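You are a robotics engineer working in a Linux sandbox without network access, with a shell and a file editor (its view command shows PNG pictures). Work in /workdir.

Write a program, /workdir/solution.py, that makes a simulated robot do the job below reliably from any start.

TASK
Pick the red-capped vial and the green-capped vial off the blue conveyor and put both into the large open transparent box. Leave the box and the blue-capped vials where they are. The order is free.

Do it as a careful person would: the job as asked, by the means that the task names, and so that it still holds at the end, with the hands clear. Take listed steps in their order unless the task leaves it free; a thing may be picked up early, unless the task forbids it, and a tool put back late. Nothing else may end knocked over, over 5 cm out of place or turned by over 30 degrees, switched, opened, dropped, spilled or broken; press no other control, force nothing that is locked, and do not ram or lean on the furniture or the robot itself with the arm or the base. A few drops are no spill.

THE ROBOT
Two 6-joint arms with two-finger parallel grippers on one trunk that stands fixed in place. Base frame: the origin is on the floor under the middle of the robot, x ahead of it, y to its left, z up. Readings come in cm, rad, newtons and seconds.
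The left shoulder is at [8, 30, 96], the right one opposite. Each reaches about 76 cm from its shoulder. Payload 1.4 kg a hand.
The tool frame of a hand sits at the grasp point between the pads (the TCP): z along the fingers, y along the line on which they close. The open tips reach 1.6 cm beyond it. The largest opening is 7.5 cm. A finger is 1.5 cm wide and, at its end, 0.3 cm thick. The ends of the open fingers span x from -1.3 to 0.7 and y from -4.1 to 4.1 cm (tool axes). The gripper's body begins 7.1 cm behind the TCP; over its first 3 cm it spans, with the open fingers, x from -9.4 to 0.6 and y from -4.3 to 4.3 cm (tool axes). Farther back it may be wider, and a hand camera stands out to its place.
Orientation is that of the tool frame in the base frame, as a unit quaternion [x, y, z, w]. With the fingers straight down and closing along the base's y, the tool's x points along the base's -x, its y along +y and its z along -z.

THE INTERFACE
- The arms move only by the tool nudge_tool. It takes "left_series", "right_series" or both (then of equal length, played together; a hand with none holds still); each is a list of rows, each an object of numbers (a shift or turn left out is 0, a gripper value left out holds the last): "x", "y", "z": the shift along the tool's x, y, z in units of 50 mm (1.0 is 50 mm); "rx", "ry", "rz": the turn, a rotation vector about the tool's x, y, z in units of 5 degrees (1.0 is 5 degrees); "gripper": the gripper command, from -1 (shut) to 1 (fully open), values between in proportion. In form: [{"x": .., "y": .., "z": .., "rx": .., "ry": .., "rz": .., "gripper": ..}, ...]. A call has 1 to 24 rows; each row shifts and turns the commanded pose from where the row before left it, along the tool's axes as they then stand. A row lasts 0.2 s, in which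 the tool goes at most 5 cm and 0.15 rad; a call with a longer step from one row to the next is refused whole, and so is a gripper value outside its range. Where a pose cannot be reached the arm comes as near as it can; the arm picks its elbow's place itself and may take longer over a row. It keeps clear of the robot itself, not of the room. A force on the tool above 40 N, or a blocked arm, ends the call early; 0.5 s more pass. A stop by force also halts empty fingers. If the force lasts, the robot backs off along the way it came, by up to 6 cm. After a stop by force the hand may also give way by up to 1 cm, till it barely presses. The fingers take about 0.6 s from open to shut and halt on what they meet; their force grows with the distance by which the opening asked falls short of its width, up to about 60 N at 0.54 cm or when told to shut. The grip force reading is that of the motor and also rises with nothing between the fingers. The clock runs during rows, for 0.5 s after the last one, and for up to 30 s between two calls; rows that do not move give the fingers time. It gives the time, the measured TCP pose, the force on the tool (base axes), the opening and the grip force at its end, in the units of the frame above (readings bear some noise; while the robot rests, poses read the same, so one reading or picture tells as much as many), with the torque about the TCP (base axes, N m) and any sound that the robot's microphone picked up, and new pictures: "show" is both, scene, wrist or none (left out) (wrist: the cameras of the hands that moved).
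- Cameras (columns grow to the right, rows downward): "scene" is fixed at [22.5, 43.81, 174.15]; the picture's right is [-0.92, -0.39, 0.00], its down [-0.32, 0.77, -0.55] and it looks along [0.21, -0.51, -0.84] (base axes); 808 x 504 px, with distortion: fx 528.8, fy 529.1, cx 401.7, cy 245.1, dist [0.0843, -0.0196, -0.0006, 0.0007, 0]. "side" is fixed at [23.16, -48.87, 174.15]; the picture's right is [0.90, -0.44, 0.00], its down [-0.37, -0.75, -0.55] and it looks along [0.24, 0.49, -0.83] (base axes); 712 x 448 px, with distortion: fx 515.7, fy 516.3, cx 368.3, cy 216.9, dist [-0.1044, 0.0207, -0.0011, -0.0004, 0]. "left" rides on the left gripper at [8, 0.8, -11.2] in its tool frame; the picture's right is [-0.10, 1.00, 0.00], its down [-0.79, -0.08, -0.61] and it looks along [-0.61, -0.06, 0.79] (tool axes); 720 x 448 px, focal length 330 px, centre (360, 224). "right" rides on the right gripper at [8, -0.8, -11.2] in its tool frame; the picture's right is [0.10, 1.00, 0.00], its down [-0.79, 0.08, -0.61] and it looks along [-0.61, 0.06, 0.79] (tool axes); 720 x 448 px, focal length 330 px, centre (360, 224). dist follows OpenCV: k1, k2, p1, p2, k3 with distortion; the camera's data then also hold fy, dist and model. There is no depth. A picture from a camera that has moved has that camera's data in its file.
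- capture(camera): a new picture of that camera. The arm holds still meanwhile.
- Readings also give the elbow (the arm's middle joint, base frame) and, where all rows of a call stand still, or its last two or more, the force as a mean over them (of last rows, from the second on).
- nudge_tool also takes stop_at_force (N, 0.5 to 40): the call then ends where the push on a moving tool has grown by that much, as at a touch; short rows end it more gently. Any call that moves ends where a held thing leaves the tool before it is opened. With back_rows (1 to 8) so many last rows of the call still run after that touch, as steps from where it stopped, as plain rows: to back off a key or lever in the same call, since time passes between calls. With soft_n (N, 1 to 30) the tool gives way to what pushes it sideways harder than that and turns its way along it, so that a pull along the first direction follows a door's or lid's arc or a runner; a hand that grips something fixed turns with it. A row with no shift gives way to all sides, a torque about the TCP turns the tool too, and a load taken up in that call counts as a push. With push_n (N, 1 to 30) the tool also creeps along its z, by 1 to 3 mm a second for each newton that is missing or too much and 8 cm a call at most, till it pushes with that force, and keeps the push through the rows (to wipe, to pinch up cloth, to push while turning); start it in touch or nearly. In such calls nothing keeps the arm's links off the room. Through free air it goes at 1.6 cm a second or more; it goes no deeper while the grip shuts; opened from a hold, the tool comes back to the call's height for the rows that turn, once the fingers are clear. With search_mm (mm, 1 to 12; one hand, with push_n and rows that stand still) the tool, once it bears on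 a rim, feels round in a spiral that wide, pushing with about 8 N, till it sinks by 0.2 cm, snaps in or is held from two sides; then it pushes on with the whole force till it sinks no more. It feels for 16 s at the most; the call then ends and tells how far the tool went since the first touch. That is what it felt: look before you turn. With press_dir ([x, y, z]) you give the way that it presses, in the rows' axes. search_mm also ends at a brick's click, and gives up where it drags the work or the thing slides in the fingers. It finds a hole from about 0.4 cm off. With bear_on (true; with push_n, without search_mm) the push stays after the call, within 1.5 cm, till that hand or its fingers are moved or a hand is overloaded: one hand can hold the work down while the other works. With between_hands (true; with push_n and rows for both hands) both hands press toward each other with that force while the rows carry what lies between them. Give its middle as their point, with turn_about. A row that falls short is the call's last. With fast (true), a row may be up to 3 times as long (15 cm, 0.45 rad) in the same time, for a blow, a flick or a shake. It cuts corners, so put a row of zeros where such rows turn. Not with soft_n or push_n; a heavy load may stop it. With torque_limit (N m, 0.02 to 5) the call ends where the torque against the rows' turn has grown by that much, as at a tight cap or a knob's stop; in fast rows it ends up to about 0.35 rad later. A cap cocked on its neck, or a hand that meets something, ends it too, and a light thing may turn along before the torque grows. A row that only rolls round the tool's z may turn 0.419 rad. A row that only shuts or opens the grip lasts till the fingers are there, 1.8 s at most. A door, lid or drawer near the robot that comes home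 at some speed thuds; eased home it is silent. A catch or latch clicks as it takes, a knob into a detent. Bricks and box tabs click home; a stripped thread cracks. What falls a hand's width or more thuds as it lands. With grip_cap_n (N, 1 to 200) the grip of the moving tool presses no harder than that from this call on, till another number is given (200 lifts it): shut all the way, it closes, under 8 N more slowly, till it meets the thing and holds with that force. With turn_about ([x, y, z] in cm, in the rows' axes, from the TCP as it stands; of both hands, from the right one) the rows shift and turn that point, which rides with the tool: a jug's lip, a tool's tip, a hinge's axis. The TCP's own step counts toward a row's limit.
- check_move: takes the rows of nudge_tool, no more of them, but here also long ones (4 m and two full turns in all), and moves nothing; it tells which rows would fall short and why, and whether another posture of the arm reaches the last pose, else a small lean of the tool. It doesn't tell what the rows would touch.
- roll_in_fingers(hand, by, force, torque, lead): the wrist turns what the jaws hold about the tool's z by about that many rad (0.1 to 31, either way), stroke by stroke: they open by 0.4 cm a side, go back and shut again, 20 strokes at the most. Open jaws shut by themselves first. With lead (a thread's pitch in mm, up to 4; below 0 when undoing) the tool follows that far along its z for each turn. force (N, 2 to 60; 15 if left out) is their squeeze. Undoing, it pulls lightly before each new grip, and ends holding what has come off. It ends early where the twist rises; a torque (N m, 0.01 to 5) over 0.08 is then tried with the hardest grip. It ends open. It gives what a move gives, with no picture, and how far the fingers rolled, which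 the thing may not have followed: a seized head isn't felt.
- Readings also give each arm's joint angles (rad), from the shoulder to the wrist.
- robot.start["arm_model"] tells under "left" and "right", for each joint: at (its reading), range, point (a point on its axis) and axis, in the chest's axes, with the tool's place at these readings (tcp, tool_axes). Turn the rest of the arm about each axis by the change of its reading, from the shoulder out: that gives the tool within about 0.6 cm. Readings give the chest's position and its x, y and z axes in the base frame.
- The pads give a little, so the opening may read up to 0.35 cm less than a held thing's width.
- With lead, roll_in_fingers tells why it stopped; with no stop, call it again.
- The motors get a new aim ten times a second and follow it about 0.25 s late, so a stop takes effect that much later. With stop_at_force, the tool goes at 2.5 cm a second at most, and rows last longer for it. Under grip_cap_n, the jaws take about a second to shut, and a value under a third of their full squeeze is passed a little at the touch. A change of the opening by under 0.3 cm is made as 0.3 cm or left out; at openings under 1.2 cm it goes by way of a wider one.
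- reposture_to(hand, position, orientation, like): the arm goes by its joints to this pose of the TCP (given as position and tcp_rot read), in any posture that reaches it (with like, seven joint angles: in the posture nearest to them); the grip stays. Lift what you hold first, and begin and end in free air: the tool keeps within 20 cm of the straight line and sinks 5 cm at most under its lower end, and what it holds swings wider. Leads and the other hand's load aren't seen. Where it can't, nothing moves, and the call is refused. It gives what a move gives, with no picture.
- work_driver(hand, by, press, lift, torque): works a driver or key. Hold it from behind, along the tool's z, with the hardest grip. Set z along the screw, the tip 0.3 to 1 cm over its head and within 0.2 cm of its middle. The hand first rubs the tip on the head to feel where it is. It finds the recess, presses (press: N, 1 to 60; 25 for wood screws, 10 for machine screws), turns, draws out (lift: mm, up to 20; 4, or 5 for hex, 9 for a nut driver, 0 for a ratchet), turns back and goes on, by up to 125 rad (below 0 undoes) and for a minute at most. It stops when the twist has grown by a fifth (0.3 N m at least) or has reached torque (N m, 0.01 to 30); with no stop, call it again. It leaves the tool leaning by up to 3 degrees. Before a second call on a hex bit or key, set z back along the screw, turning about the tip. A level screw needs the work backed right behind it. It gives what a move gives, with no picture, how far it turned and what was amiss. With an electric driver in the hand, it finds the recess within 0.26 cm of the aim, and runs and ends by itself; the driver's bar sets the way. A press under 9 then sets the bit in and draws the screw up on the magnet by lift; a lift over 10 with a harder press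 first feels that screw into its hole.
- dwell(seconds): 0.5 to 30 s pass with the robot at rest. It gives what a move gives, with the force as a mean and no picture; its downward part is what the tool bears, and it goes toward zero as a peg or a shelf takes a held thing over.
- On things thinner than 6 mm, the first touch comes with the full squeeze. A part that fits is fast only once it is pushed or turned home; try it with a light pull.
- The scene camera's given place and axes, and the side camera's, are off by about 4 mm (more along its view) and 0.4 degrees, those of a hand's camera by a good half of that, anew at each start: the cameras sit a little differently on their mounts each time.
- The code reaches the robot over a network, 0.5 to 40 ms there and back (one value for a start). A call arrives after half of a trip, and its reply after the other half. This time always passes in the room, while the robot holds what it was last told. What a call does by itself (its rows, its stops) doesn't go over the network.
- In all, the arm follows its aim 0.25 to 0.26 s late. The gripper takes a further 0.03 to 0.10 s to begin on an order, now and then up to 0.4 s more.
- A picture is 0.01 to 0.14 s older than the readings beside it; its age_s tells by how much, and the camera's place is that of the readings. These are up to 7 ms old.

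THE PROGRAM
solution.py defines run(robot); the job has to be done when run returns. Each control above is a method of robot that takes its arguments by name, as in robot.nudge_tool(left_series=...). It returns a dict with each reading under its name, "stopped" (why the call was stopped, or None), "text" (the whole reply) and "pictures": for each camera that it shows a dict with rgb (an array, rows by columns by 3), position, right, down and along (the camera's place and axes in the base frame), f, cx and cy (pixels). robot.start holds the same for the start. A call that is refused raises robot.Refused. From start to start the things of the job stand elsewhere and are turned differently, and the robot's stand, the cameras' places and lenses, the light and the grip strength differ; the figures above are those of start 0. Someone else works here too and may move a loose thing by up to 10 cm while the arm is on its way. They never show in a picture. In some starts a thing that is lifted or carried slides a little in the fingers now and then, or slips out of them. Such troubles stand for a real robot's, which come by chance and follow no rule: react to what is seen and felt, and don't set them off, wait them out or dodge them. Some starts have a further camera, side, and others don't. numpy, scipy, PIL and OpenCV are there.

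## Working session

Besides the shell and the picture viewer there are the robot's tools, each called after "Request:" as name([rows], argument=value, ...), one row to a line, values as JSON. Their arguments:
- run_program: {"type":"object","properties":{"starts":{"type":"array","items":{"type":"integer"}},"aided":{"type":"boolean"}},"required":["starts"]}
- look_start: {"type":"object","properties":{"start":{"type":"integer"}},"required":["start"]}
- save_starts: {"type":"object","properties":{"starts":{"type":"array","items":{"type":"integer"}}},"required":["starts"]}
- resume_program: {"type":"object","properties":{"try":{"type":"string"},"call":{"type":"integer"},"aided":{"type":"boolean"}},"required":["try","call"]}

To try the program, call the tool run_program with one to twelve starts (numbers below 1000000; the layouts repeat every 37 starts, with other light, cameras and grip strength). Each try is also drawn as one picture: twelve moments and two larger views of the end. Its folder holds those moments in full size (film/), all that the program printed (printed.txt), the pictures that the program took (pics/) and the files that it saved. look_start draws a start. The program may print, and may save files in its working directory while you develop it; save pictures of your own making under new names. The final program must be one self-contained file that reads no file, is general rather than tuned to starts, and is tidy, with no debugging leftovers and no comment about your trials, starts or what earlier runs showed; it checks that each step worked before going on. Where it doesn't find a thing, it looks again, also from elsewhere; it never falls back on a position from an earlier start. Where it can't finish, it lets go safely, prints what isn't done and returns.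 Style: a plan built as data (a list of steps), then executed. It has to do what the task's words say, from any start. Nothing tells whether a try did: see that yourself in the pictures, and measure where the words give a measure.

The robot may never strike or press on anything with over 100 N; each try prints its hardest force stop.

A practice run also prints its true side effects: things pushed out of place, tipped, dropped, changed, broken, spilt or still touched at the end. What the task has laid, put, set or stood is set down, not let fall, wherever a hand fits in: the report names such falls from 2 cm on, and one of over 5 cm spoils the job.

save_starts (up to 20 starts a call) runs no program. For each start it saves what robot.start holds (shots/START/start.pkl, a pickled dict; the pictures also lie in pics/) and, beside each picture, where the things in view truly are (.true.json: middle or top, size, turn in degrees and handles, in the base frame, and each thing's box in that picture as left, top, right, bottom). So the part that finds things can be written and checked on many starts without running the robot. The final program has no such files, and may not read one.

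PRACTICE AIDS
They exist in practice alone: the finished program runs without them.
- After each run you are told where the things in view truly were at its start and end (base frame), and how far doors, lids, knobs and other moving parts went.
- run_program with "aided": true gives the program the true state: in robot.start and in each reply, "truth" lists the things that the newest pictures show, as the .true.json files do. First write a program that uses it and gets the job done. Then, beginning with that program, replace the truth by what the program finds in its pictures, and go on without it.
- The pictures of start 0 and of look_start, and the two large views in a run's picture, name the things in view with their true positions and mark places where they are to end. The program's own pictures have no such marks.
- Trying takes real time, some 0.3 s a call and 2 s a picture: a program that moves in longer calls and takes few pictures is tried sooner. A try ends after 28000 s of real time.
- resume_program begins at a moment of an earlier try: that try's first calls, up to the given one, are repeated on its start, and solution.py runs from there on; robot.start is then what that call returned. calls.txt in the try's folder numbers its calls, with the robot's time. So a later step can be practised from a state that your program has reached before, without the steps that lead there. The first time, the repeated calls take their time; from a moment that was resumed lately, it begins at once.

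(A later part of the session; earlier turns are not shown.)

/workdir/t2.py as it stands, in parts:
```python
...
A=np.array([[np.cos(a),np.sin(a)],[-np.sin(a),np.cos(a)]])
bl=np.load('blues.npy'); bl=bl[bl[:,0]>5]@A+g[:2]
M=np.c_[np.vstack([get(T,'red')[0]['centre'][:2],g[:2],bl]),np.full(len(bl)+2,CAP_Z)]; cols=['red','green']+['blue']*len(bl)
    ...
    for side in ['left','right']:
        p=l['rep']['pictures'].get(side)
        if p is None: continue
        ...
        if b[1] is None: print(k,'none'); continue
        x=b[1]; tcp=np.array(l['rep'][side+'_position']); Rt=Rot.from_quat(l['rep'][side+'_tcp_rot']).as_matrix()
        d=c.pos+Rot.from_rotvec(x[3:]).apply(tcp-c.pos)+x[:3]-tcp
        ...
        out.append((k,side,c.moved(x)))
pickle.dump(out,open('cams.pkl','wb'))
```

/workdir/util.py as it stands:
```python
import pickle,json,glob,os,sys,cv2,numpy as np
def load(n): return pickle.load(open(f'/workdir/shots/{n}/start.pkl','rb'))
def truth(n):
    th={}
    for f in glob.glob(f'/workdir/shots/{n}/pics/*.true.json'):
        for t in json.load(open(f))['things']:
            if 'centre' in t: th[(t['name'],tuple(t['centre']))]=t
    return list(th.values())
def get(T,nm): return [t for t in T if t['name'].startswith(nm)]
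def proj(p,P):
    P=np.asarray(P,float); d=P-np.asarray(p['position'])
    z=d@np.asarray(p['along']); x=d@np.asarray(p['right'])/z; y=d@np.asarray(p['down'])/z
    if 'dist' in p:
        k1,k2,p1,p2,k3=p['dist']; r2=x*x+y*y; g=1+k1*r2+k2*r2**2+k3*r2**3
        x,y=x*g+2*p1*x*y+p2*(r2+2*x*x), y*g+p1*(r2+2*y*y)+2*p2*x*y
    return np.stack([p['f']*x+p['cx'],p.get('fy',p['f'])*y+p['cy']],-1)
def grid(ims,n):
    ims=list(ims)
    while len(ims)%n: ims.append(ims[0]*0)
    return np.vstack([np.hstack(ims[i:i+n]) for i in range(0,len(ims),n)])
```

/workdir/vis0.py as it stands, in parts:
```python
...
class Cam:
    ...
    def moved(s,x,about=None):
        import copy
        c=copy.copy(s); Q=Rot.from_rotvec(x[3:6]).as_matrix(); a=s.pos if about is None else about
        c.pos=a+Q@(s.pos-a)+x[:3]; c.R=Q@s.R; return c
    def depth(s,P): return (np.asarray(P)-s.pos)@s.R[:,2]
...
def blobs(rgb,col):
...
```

```bash
cd /workdir; cat > t3.py <<'E'
from util import *; from vis0 import *
def frame(n):
    T=truth(n); g=np.array(get(T,'green')[0]['centre']); a=np.radians(get(T,'green')[0]['yaw'])
    return g[:2],np.array([[np.cos(a),np.sin(a)],[-np.sin(a),np.cos(a)]])
def fixedcams():
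    cams=[]
    bl=np.load('blues.npy'); bl=bl[(bl[:,0]>5)&(bl[:,0]<30)]
    for n in range(37):
        s=load(n);T=truth(n); g,A=frame(n)
        M=np.c_[np.vstack([get(T,'red')[0]['centre'][:2],g,bl@A+g]),np.full(len(bl)+2,CAP_Z)]; cols=['red','green']+['blue']*len(bl)
        for cn in ['scene','side']:
            c=Cam(s['pictures'][cn]); B={k:blobs(c.rgb,k) for k in set(cols)}; pts=[];obs=[]
            for P,k in zip(M,cols):
                if len(B[k])==0: continue
                d=np.linalg.norm(B[k][:,:2]-c.proj(P),axis=1)
                if d.min()<8: pts.append(P);obs.append(B[k][d.argmin(),:2])
            pts=np.array(pts);obs=np.array(obs)
            r=least_squares(lambda x:np.r_[(c.moved(x).proj(pts)-obs).ravel()/.5,x[:3]/.4,x[3:]/.007],np.zeros(6),loss='cauchy')
            cams.append((n,c.moved(r.x)))
    return cams
if __name__=='__main__':
    cams=fixedcams(); pickle.dump(cams,open('fixedcams.pkl','wb'))
    hand=[(0,c) for k,s,c in pickle.load(open('cams.pkl','rb'))]
    def section(cams,axis,ar,zr,br):
        a,z=np.meshgrid(ar,zr); tot=np.zeros(a.shape); cnt=np.zeros(a.shape)
        for n,c in cams:
            g,A=frame(n); lg=cv2.GaussianBlur(np.log(c.rgb.astype(np.float32)+20),(0,0),.5); S=[];W=[]
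            for b in br:
                uv=np.dstack([a,a*0+b] if axis=='u' else [a*0+b,a]); P=np.dstack([uv@A+g,z]); px=c.proj(P).astype(np.float32)
                w=(px[...,0]>1)&(px[...,0]<c.w-2)&(px[...,1]>1)&(px[...,1]<c.h-2)&(c.depth(P)>2)
                im=cv2.remap(lg,px[...,0],px[...,1],cv2.INTER_LINEAR); gy,gx=np.gradient(im,axis=(0,1))
                S.append(np.concatenate([gx,gy],2)*w[...,None]);W.append(w)
            W=np.sum(W,0); E=np.linalg.norm(np.sum(S,0),axis=2)/np.maximum(W,3)
            tot+=np.minimum(E/(np.percentile(E,97)+1e-6),1)
        im=cv2.cvtColor(np.clip((tot/tot.max())**1.5*255,0,255).astype(np.uint8),cv2.COLOR_GRAY2BGR); im=cv2.resize(im,None,fx=2,fy=2)
        for x in range(int(np.ceil(ar[0])),int(ar[-1])+1): X=int((x-ar[0])*40); cv2.line(im,(X,0),(X,8),(0,255,255)); cv2.putText(im,str(x),(X-10,22),0,.4,(0,255,255))
        for x in range(int(np.ceil(zr[-1])),int(zr[0])+1): X=int((zr[0]-x)*40); cv2.line(im,(0,X),(8,X),(0,255,255)); cv2.putText(im,str(x),(10,X+4),0,.4,(0,255,255))
        return im
    zr=np.arange(95,85,-.05)
    ims=[section(cc,'u',np.arange(-14,0,.05),zr,np.arange(-5,28,1.5)) for cc in [cams,hand[:9]]]+[section(cc,'v',np.arange(26,40,.05),zr,np.arange(-3,40,1.5)) for cc in [cams,hand[9:]]]
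    cv2.imwrite('v/a.png',grid(ims,2))
    u,v=np.meshgrid(np.arange(-15,45,.05),np.arange(40,10,-.05)); S=[]
    for n,c in cams:
        g,A=frame(n); px=c.proj(np.dstack([np.dstack([u,v])@A+g,u*0+91.5])).astype(np.float32); S.append(cv2.remap(c.rgb,px[...,0],px[...,1],cv2.INTER_LINEAR))
    im=np.median(S,0).astype(np.uint8)[...,::-1].copy()
    for x in range(-15,45,5): cv2.line(im,((x+15)*20,0),((x+15)*20,10),(0,255,255)); cv2.putText(im,str(x),((x+15)*20,24),0,.5,(0,255,255))
    for x in range(10,40,5): cv2.line(im,(0,(40-x)*20),(10,(40-x)*20),(0,255,255)); cv2.putText(im,str(x),(12,(40-x)*20),0,.5,(0,255,255))
    for n in range(37):
        g,A=frame(n); T=truth(n); r=A@(np.array(get(T,'red')[0]['centre'][:2])-g); cv2.circle(im,(int((r[0]+15)*20),int((40-r[1])*20)),16,(0,0,255),1); cv2.putText(im,str(n),(int((r[0]+15)*20)-8,int((40-r[1])*20)+4),0,.4,(255,255,255))
    cv2.imwrite('v/b.png',im)
E
python3 t3.py
```

```text
(no output)
```

View /workdir/v/a.png

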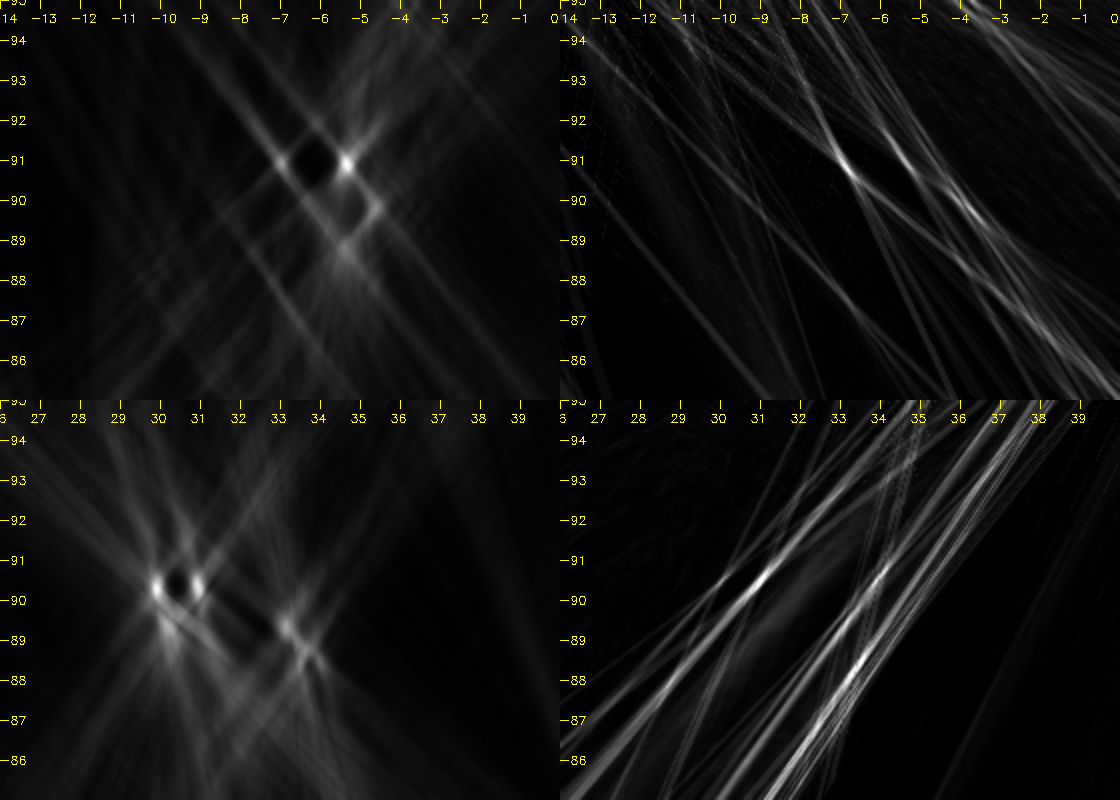

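View /workdir/v/b.png

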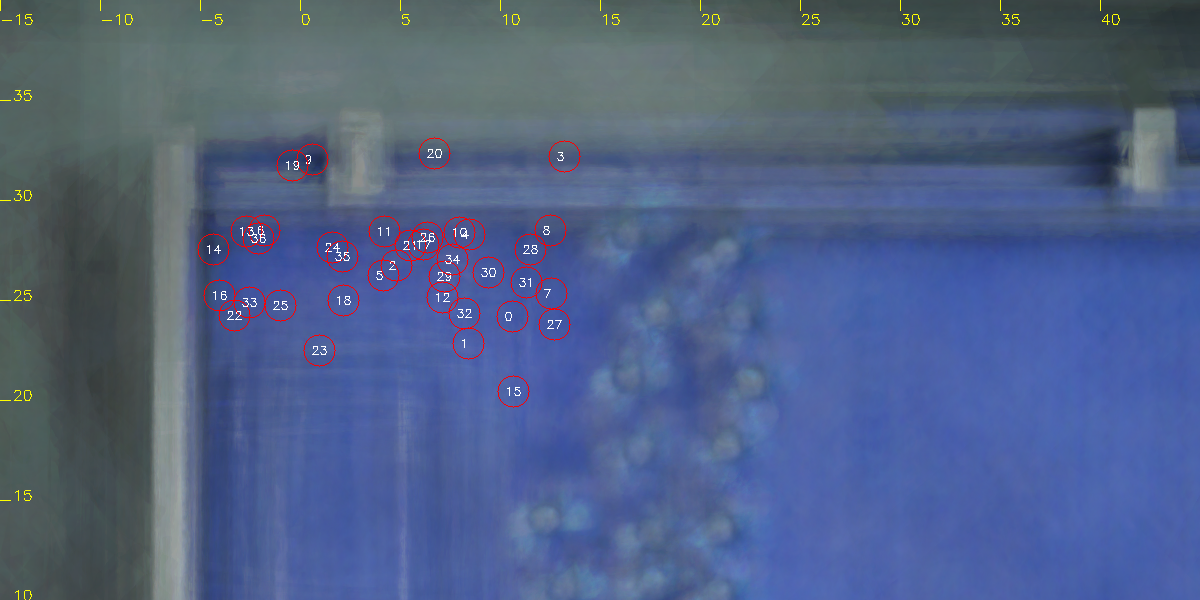

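```bash
cd /workdir; python3 - <<'E'
from util import *
ims=[]
for f in ['010_right','027_right','028_right']:
    im=cv2.imread(f'runs/003_start0/pics/{f}.png')
    im=(255*(im/255.)**.55).astype(np.uint8)[160:448,90:610]
    im=cv2.resize(im,None,fx=2,fy=2,interpolation=cv2.INTER_CUBIC)
    for x in range(100,610,50): cv2.line(im,((x-90)*2,0),((x-90)*2,10),(0,255,255)); cv2.putText(im,str(x),((x-90)*2,22),0,.4,(0,255,255))
    for y in range(200,448,50): cv2.line(im,(0,(y-160)*2),(10,(y-160)*2),(0,255,255)); cv2.putText(im,str(y),(12,(y-160)*2),0,.4,(0,255,255))
    ims.append(im)
cv2.imwrite('v/a.png',np.vstack(ims))
from vis0 import *
C=pickle.load(open('fixedcams.pkl','rb'))
ims=[]
for n,c in C:
    s=load(n)
    for side in ['left','right']:
        t=np.array(s[side+'_position']); cc=t+[0,0,9]; uv=c.proj(cc); d=c.depth(cc); r=c.f*14/d
        if uv[0]-r<0 or uv[1]-r*.9<0 or uv[0]+r>c.w or uv[1]+r*.9>c.h or abs(c.pos[1]-t[1])<70 or (c.pos[2]-t[2])/np.linalg.norm(c.pos-t)>.62: continue
        k=200/r; M=np.array([[k,0,200-uv[0]*k],[0,k,200-uv[1]*k]])
        im=cv2.warpAffine((255*(c.rgb[:,:,::-1]/255.)**.6).astype(np.uint8),M,(400,400),flags=cv2.INTER_CUBIC)
        R=Rot.from_quat(s[side+'_tcp_rot']).as_matrix()
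        for P in [[0,0,0],[8,.8 if side=='left' else -.8,-11.2],[-4.26,0,-24]]:
            q=(c.proj(t+R@P)-uv)*k+200; cv2.circle(im,tuple(q.astype(int)),2,(0,0,255),-1)
        cv2.putText(im,f'{n} {k*c.f/d:.1f}',(5,20),0,.6,(0,255,255),2); ims.append(im)
print(len(ims)); cv2.imwrite('v/b.png',grid(ims[:8],4))
E
```

```text
22
```

View /workdir/v/a.png

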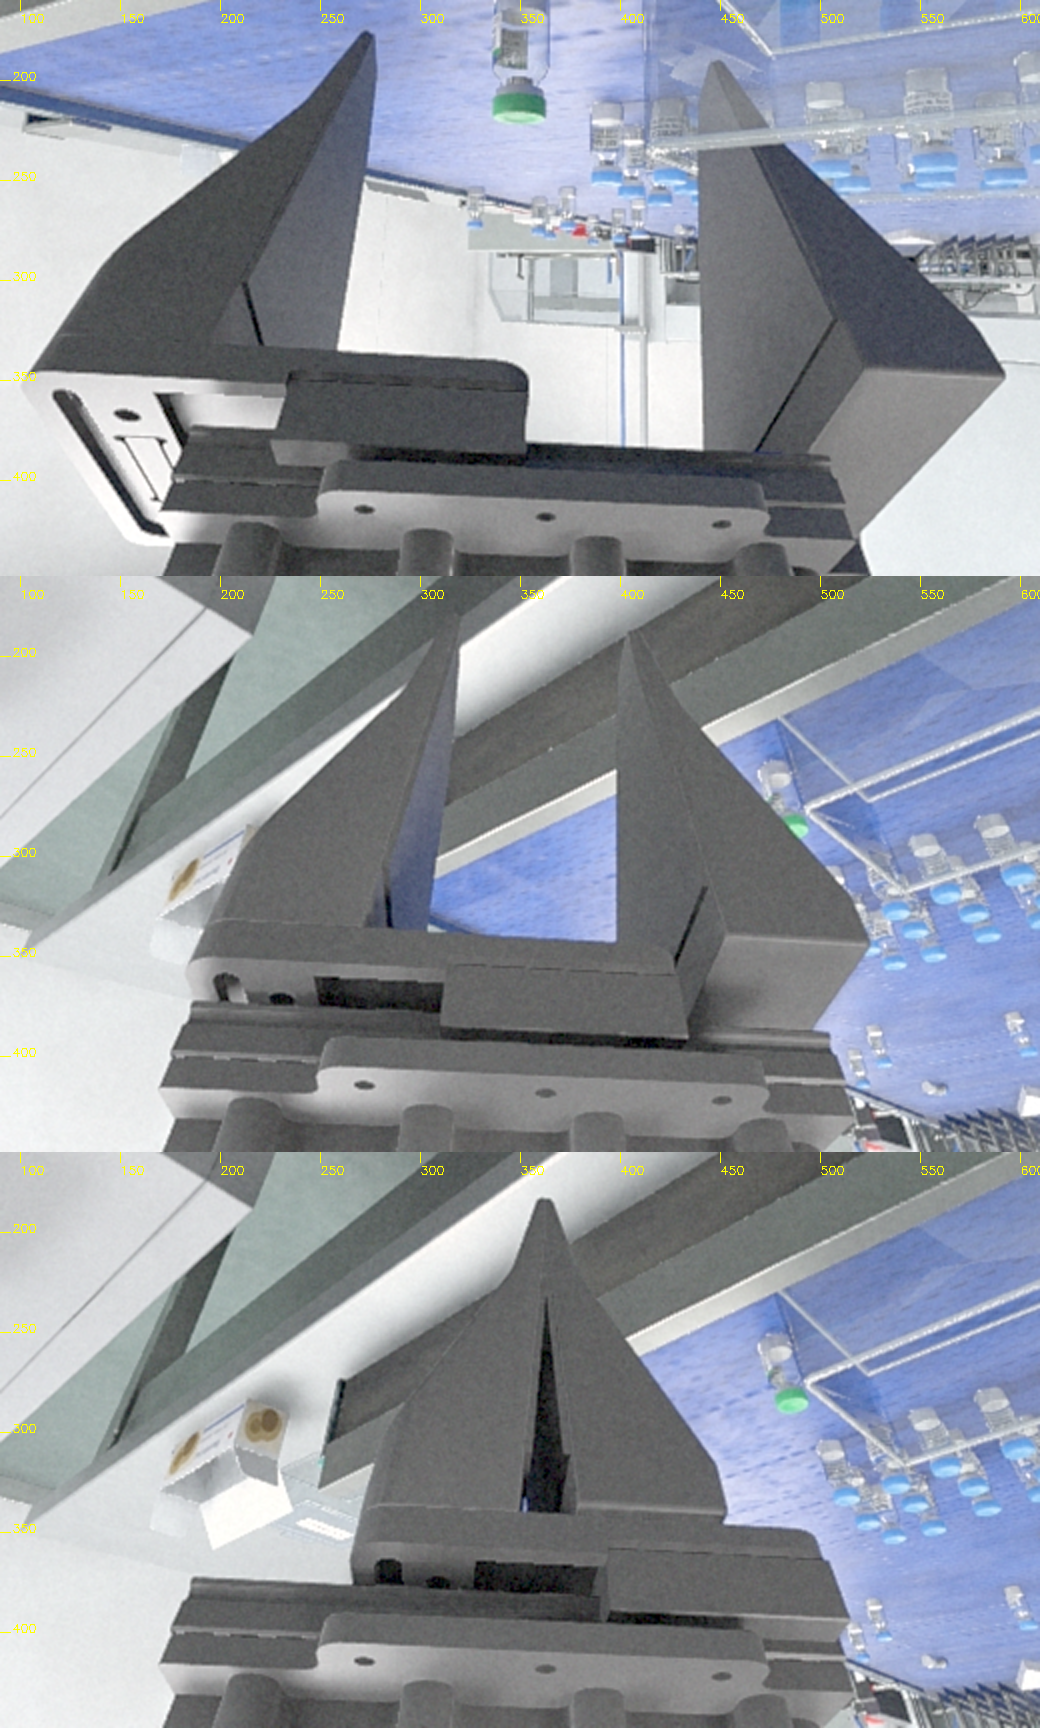

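View /workdir/v/b.png

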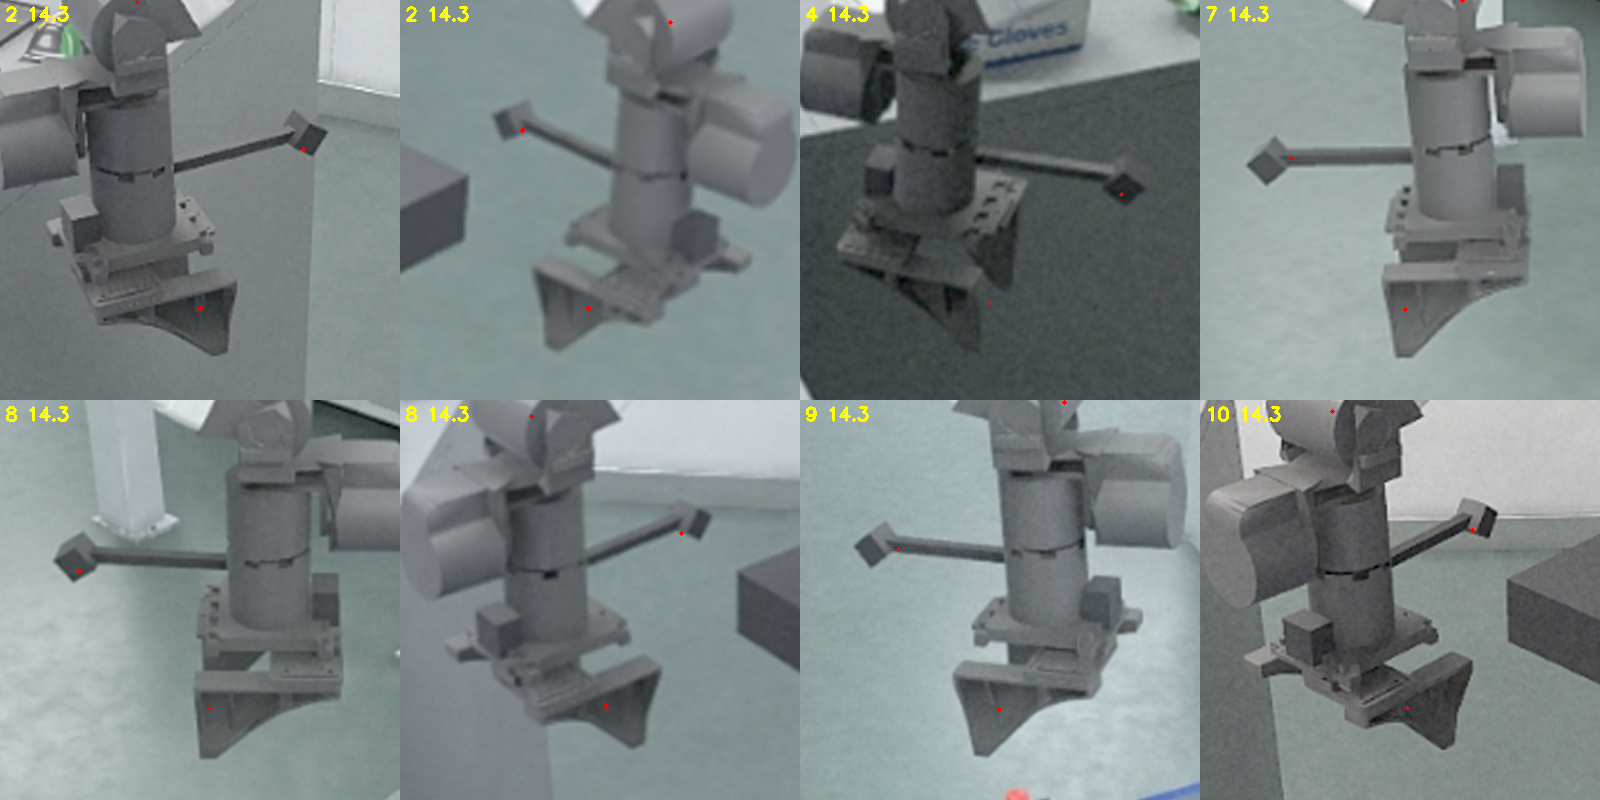

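```bash
cd /workdir; python3 - <<'E'
from util import *; from vis0 import *
np.set_printoptions(linewidth=200,suppress=True,precision=2)
s=load(0); p=s['pictures']['right']; c=Cam(p); R=Rot.from_quat(s['right_tcp_rot']).as_matrix(); t=np.array(s['right_position'])
print('cam in tool',R.T@(c.pos-t),(R.T@c.R).T)
W=[7.51,3.71,0]
def tri(name,sg,pts):
    uv=np.array([((x/2+90),((y-576*i)/2+160)) for i,(x,y) in enumerate(pts)])
    r=least_squares(lambda P:np.concatenate([c.proj(t+R@(P+[0,sg*w/2,0]))-u for w,u in zip(W,uv)]),[0,0,-2.])
    print(name,r.x,np.abs(r.fun).max().round(1))
tri('tip+',1,[(717,61),(632,631),(548,1199)])
tri('tip-',-1,[(367,33),(455,612),(540,1199)])
tri('outerbase+',1,[(1004,376),(868,941),(726,1511)])
tri('innerbase+',1,[(864,368),(725,935),(578,1505)])
tri('knee+',1,[(975,322),(850,892),(718,1464)])
tri('pad+',1,[(835,320),(706,887),(566,1455)])
tri('outerbase-',-1,[(25,372),(188,965),(352,1550)])
tri('knee-',-1,[(120,250),(255,838),(400,1412)])
tri('waist-',-1,[(305,103),(405,683),(510,1272)])
tri('slide-',-1,[(528,372),(675,958),(820,1545)])
tri('slide2-',-1,[(528,455),(688,1043),(850,1622)])
# bracket
from t3 import frame
g,A=frame(0); C={k:c for k,s_,c in pickle.load(open('cams.pkl','rb'))}
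def tri2(obs):
    r=least_squares(lambda P:np.concatenate([C[k].proj(np.r_[P[:2]@A+g,P[2]])-(np.array([719,447])-u) for k,u in obs]),[3,32,92.]); print(r.x,np.abs(r.fun).max().round(1))
tri2([(12,(1293-720,743-448)),(13,(657,1196-896))])
ims=[]
for k,f in [(12,'032_left'),(11,'031_left'),(2,'003_right')]:
    im=cv2.imread(f'runs/003_start0/pics/{f}.png')
    for z,col in [(91.5,(0,0,255)),(92,(0,255,255))]:
        q=C[k].proj(np.c_[np.array([[2,30],[4,30],[4,34.5],[2,34.5]])@A+g,[z]*4]); cv2.polylines(im,[(q*16).astype(np.int32)],True,col,1,cv2.LINE_AA,4)
    m=q.mean(0); M=np.array([[2.5,0,200-m[0]*2.5],[0,2.5,200-m[1]*2.5]]); ims.append(cv2.warpAffine(im,M,(400,400))[::-1,::-1])
cv2.imwrite('v/a.png',np.hstack(ims))
E
```

```text
cam in tool [  8.03  -0.71 -11.25] [[ 0.1   1.    0.  ]
 [-0.79  0.08 -0.61]
 [-0.61  0.06  0.79]]
tip+ [0.68 0.18 1.19] 0.3
tip- [0.62 0.01 1.31] 1.4
outerbase+ [ 0.75  2.42 -6.34] 1.0
innerbase+ [ 0.75  0.5  -6.36] 1.3
knee+ [ 0.66  2.53 -5.49] 1.7
pad+ [ 0.77  0.37 -5.64] 1.8
outerbase- [ 0.5  -2.25 -6.96] 2.8
knee- [ 0.74 -2.   -5.17] 3.2
waist- [ 0.63 -0.58 -1.41] 1.6
slide- [ 0.59  3.61 -6.62] 1.3
slide2- [ 0.56  3.62 -7.62] 1.8
[ 4.06 29.93 90.77] 1.5
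```

View /workdir/v/a.png

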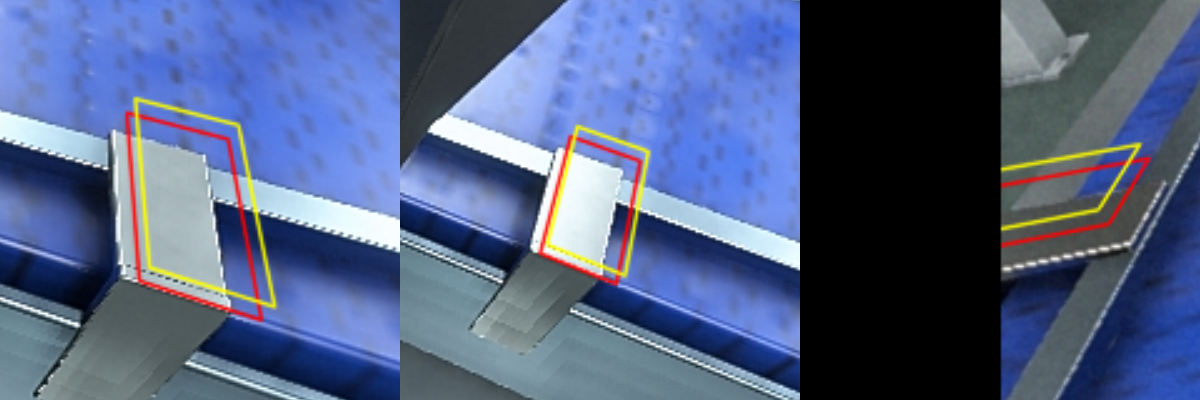

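```bash
cd /workdir; cat > t4.py <<'E'
from util import *; from vis0 import *
np.set_printoptions(linewidth=200,suppress=True,precision=2)
cams=pickle.load(open('fixedcams.pkl','rb'))
zr=np.arange(96,88.5,-.05); ims=[]
for axis,ar,br in [(0,np.arange(5.5,10,.05),np.arange(-4,4.1,1)),(1,np.arange(3,7.5,.05),np.arange(-6,6.1,1))]:
    a,z=np.meshgrid(ar,zr); tot=0
    for n,c in cams:
        b=get(truth(n),'transparent')[0]; y=np.radians(b['yaw']); A=np.array([[np.cos(y),np.sin(y)],[-np.sin(y),np.cos(y)]])
        g=np.log(c.rgb[...,0].astype(np.float32)+30); th=np.clip(g-cv2.morphologyEx(g,cv2.MORPH_OPEN,np.ones((7,7))),0,.5)
        for sg in [1,-1]:
            for t in br:
                uv=np.dstack([sg*a,a*0+t] if axis==0 else [a*0+t,sg*a]); px=c.proj(np.dstack([uv@A+b['centre'][:2],z])).astype(np.float32)
                tot=tot+cv2.remap(th,px[...,0],px[...,1],cv2.INTER_LINEAR)
    for m in [z>92,z<92]:
        i=np.argmax(tot*m); print(axis,a.ravel()[i],z.ravel()[i])
E
python3 t4.py
```

```text
0 7.849999999999992 94.95000000000006
0 7.799999999999992 89.65000000000036
1 5.349999999999992 94.90000000000006
1 5.299999999999992 89.65000000000036
```

```bash
cd /workdir; cat > t5.py <<'E'
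from util import *; from vis0 import *
np.set_printoptions(linewidth=200,suppress=True,precision=2)
ims=[]
for side in ['left','right']:
    G=[]
    for n in range(37):
        g=cv2.GaussianBlur(np.log(load(n)['pictures'][side]['rgb'].astype(np.float32).mean(2)+15),(0,0),1.)
        G.append(np.minimum(np.hypot(cv2.Sobel(g,-1,1,0),cv2.Sobel(g,-1,0,1)),.4))
    ims.append(np.clip(np.mean(G,0)*900,0,255).astype(np.uint8)[150:])
    s=load(0);c=Cam(s['pictures'][side]); R=Rot.from_quat(s[side+'_tcp_rot']).as_matrix(); t=np.array(s[side+'_position'])
    print(R.T@(c.pos-t))
cv2.imwrite('v/a.png',cv2.resize(np.hstack([i[:,80:640] for i in ims]),None,fx=1.5,fy=1.5))
E
python3 t5.py
```

```text
[  7.77   0.73 -11.15]
[  8.03  -0.71 -11.25]
```

View /workdir/v/a.png

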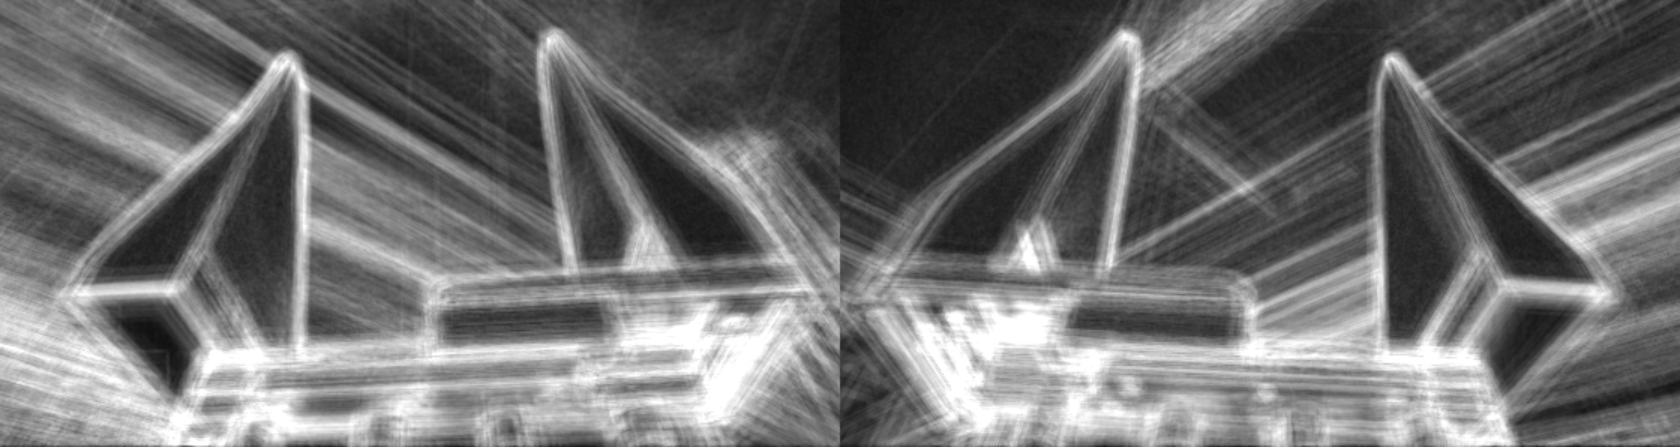

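```bash
cd /workdir; cat > t6.py <<'E'
from util import *; from vis0 import *
np.set_printoptions(linewidth=200,suppress=True,precision=2)
for side in ['left','right']:
    G=[];O=[];U=[];Q=[]
    for n in range(37):
        s=load(n);c=Cam(s['pictures'][side]); R=Rot.from_quat(s[side+'_tcp_rot']).as_matrix(); t=np.array(s[side+'_position'])
        O.append(R.T@(c.pos-t)); U.append(c.proj(t+R@[0.7,0,1.3])); Q.append(R.T@c.R)
        g=cv2.GaussianBlur(np.log(c.rgb.astype(np.float32).mean(2)+15),(0,0),1.)
        G.append(np.minimum(np.hypot(cv2.Sobel(g,-1,1,0),cv2.Sobel(g,-1,0,1)),.25))
    Q=Rot.from_matrix(Q)
    print('given',np.mean(O,0),np.std(O,0),np.degrees((Q.mean().inv()*Q).as_rotvec()).std(0))
    S=np.zeros((37,2,2))
    for it in range(3):
      for k,(x0,x1) in enumerate([(235,300),(425,490)]):
        Tm=np.mean([cv2.getRectSubPix(g,(x1-x0+1,81),((x0+x1)/2+s[k,0],205+s[k,1])) for g,s in zip(G,S)],0).astype(np.float32)
        for i,g in enumerate(G):
            r=cv2.matchTemplate(g[165-12:246+12,x0-12:x1+13],Tm,cv2.TM_CCOEFF); j=np.unravel_index(r.argmax(),r.shape); S[i,k]=[j[1]-12,j[0]-12]
    U=np.array(U); Sm=S.mean(1)
    print('shift std',Sm.std(0),'max',np.abs(Sm).max(0),'given std',U.std(0),'resid',(Sm-U).std(0),'spread',(S[:,1]-S[:,0]).std(0))
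E
python3 t6.py
```

```text
given [  7.99   0.78 -11.18] [0.12 0.13 0.02] [0.06 0.06 0.07]
shift std [2.73 4.26] max [ 6. 10.] given std [2.99 2.33] resid [3.75 4.97] spread [3.6  2.76]
given [  7.93  -0.78 -11.26] [0.06 0.06 0.02] [0.07 0.06 0.08]
shift std [2.67 3.39] max [ 7.5 10.5] given std [1.24 1.3 ] resid [2.76 3.82] spread [3.28 1.42]
```

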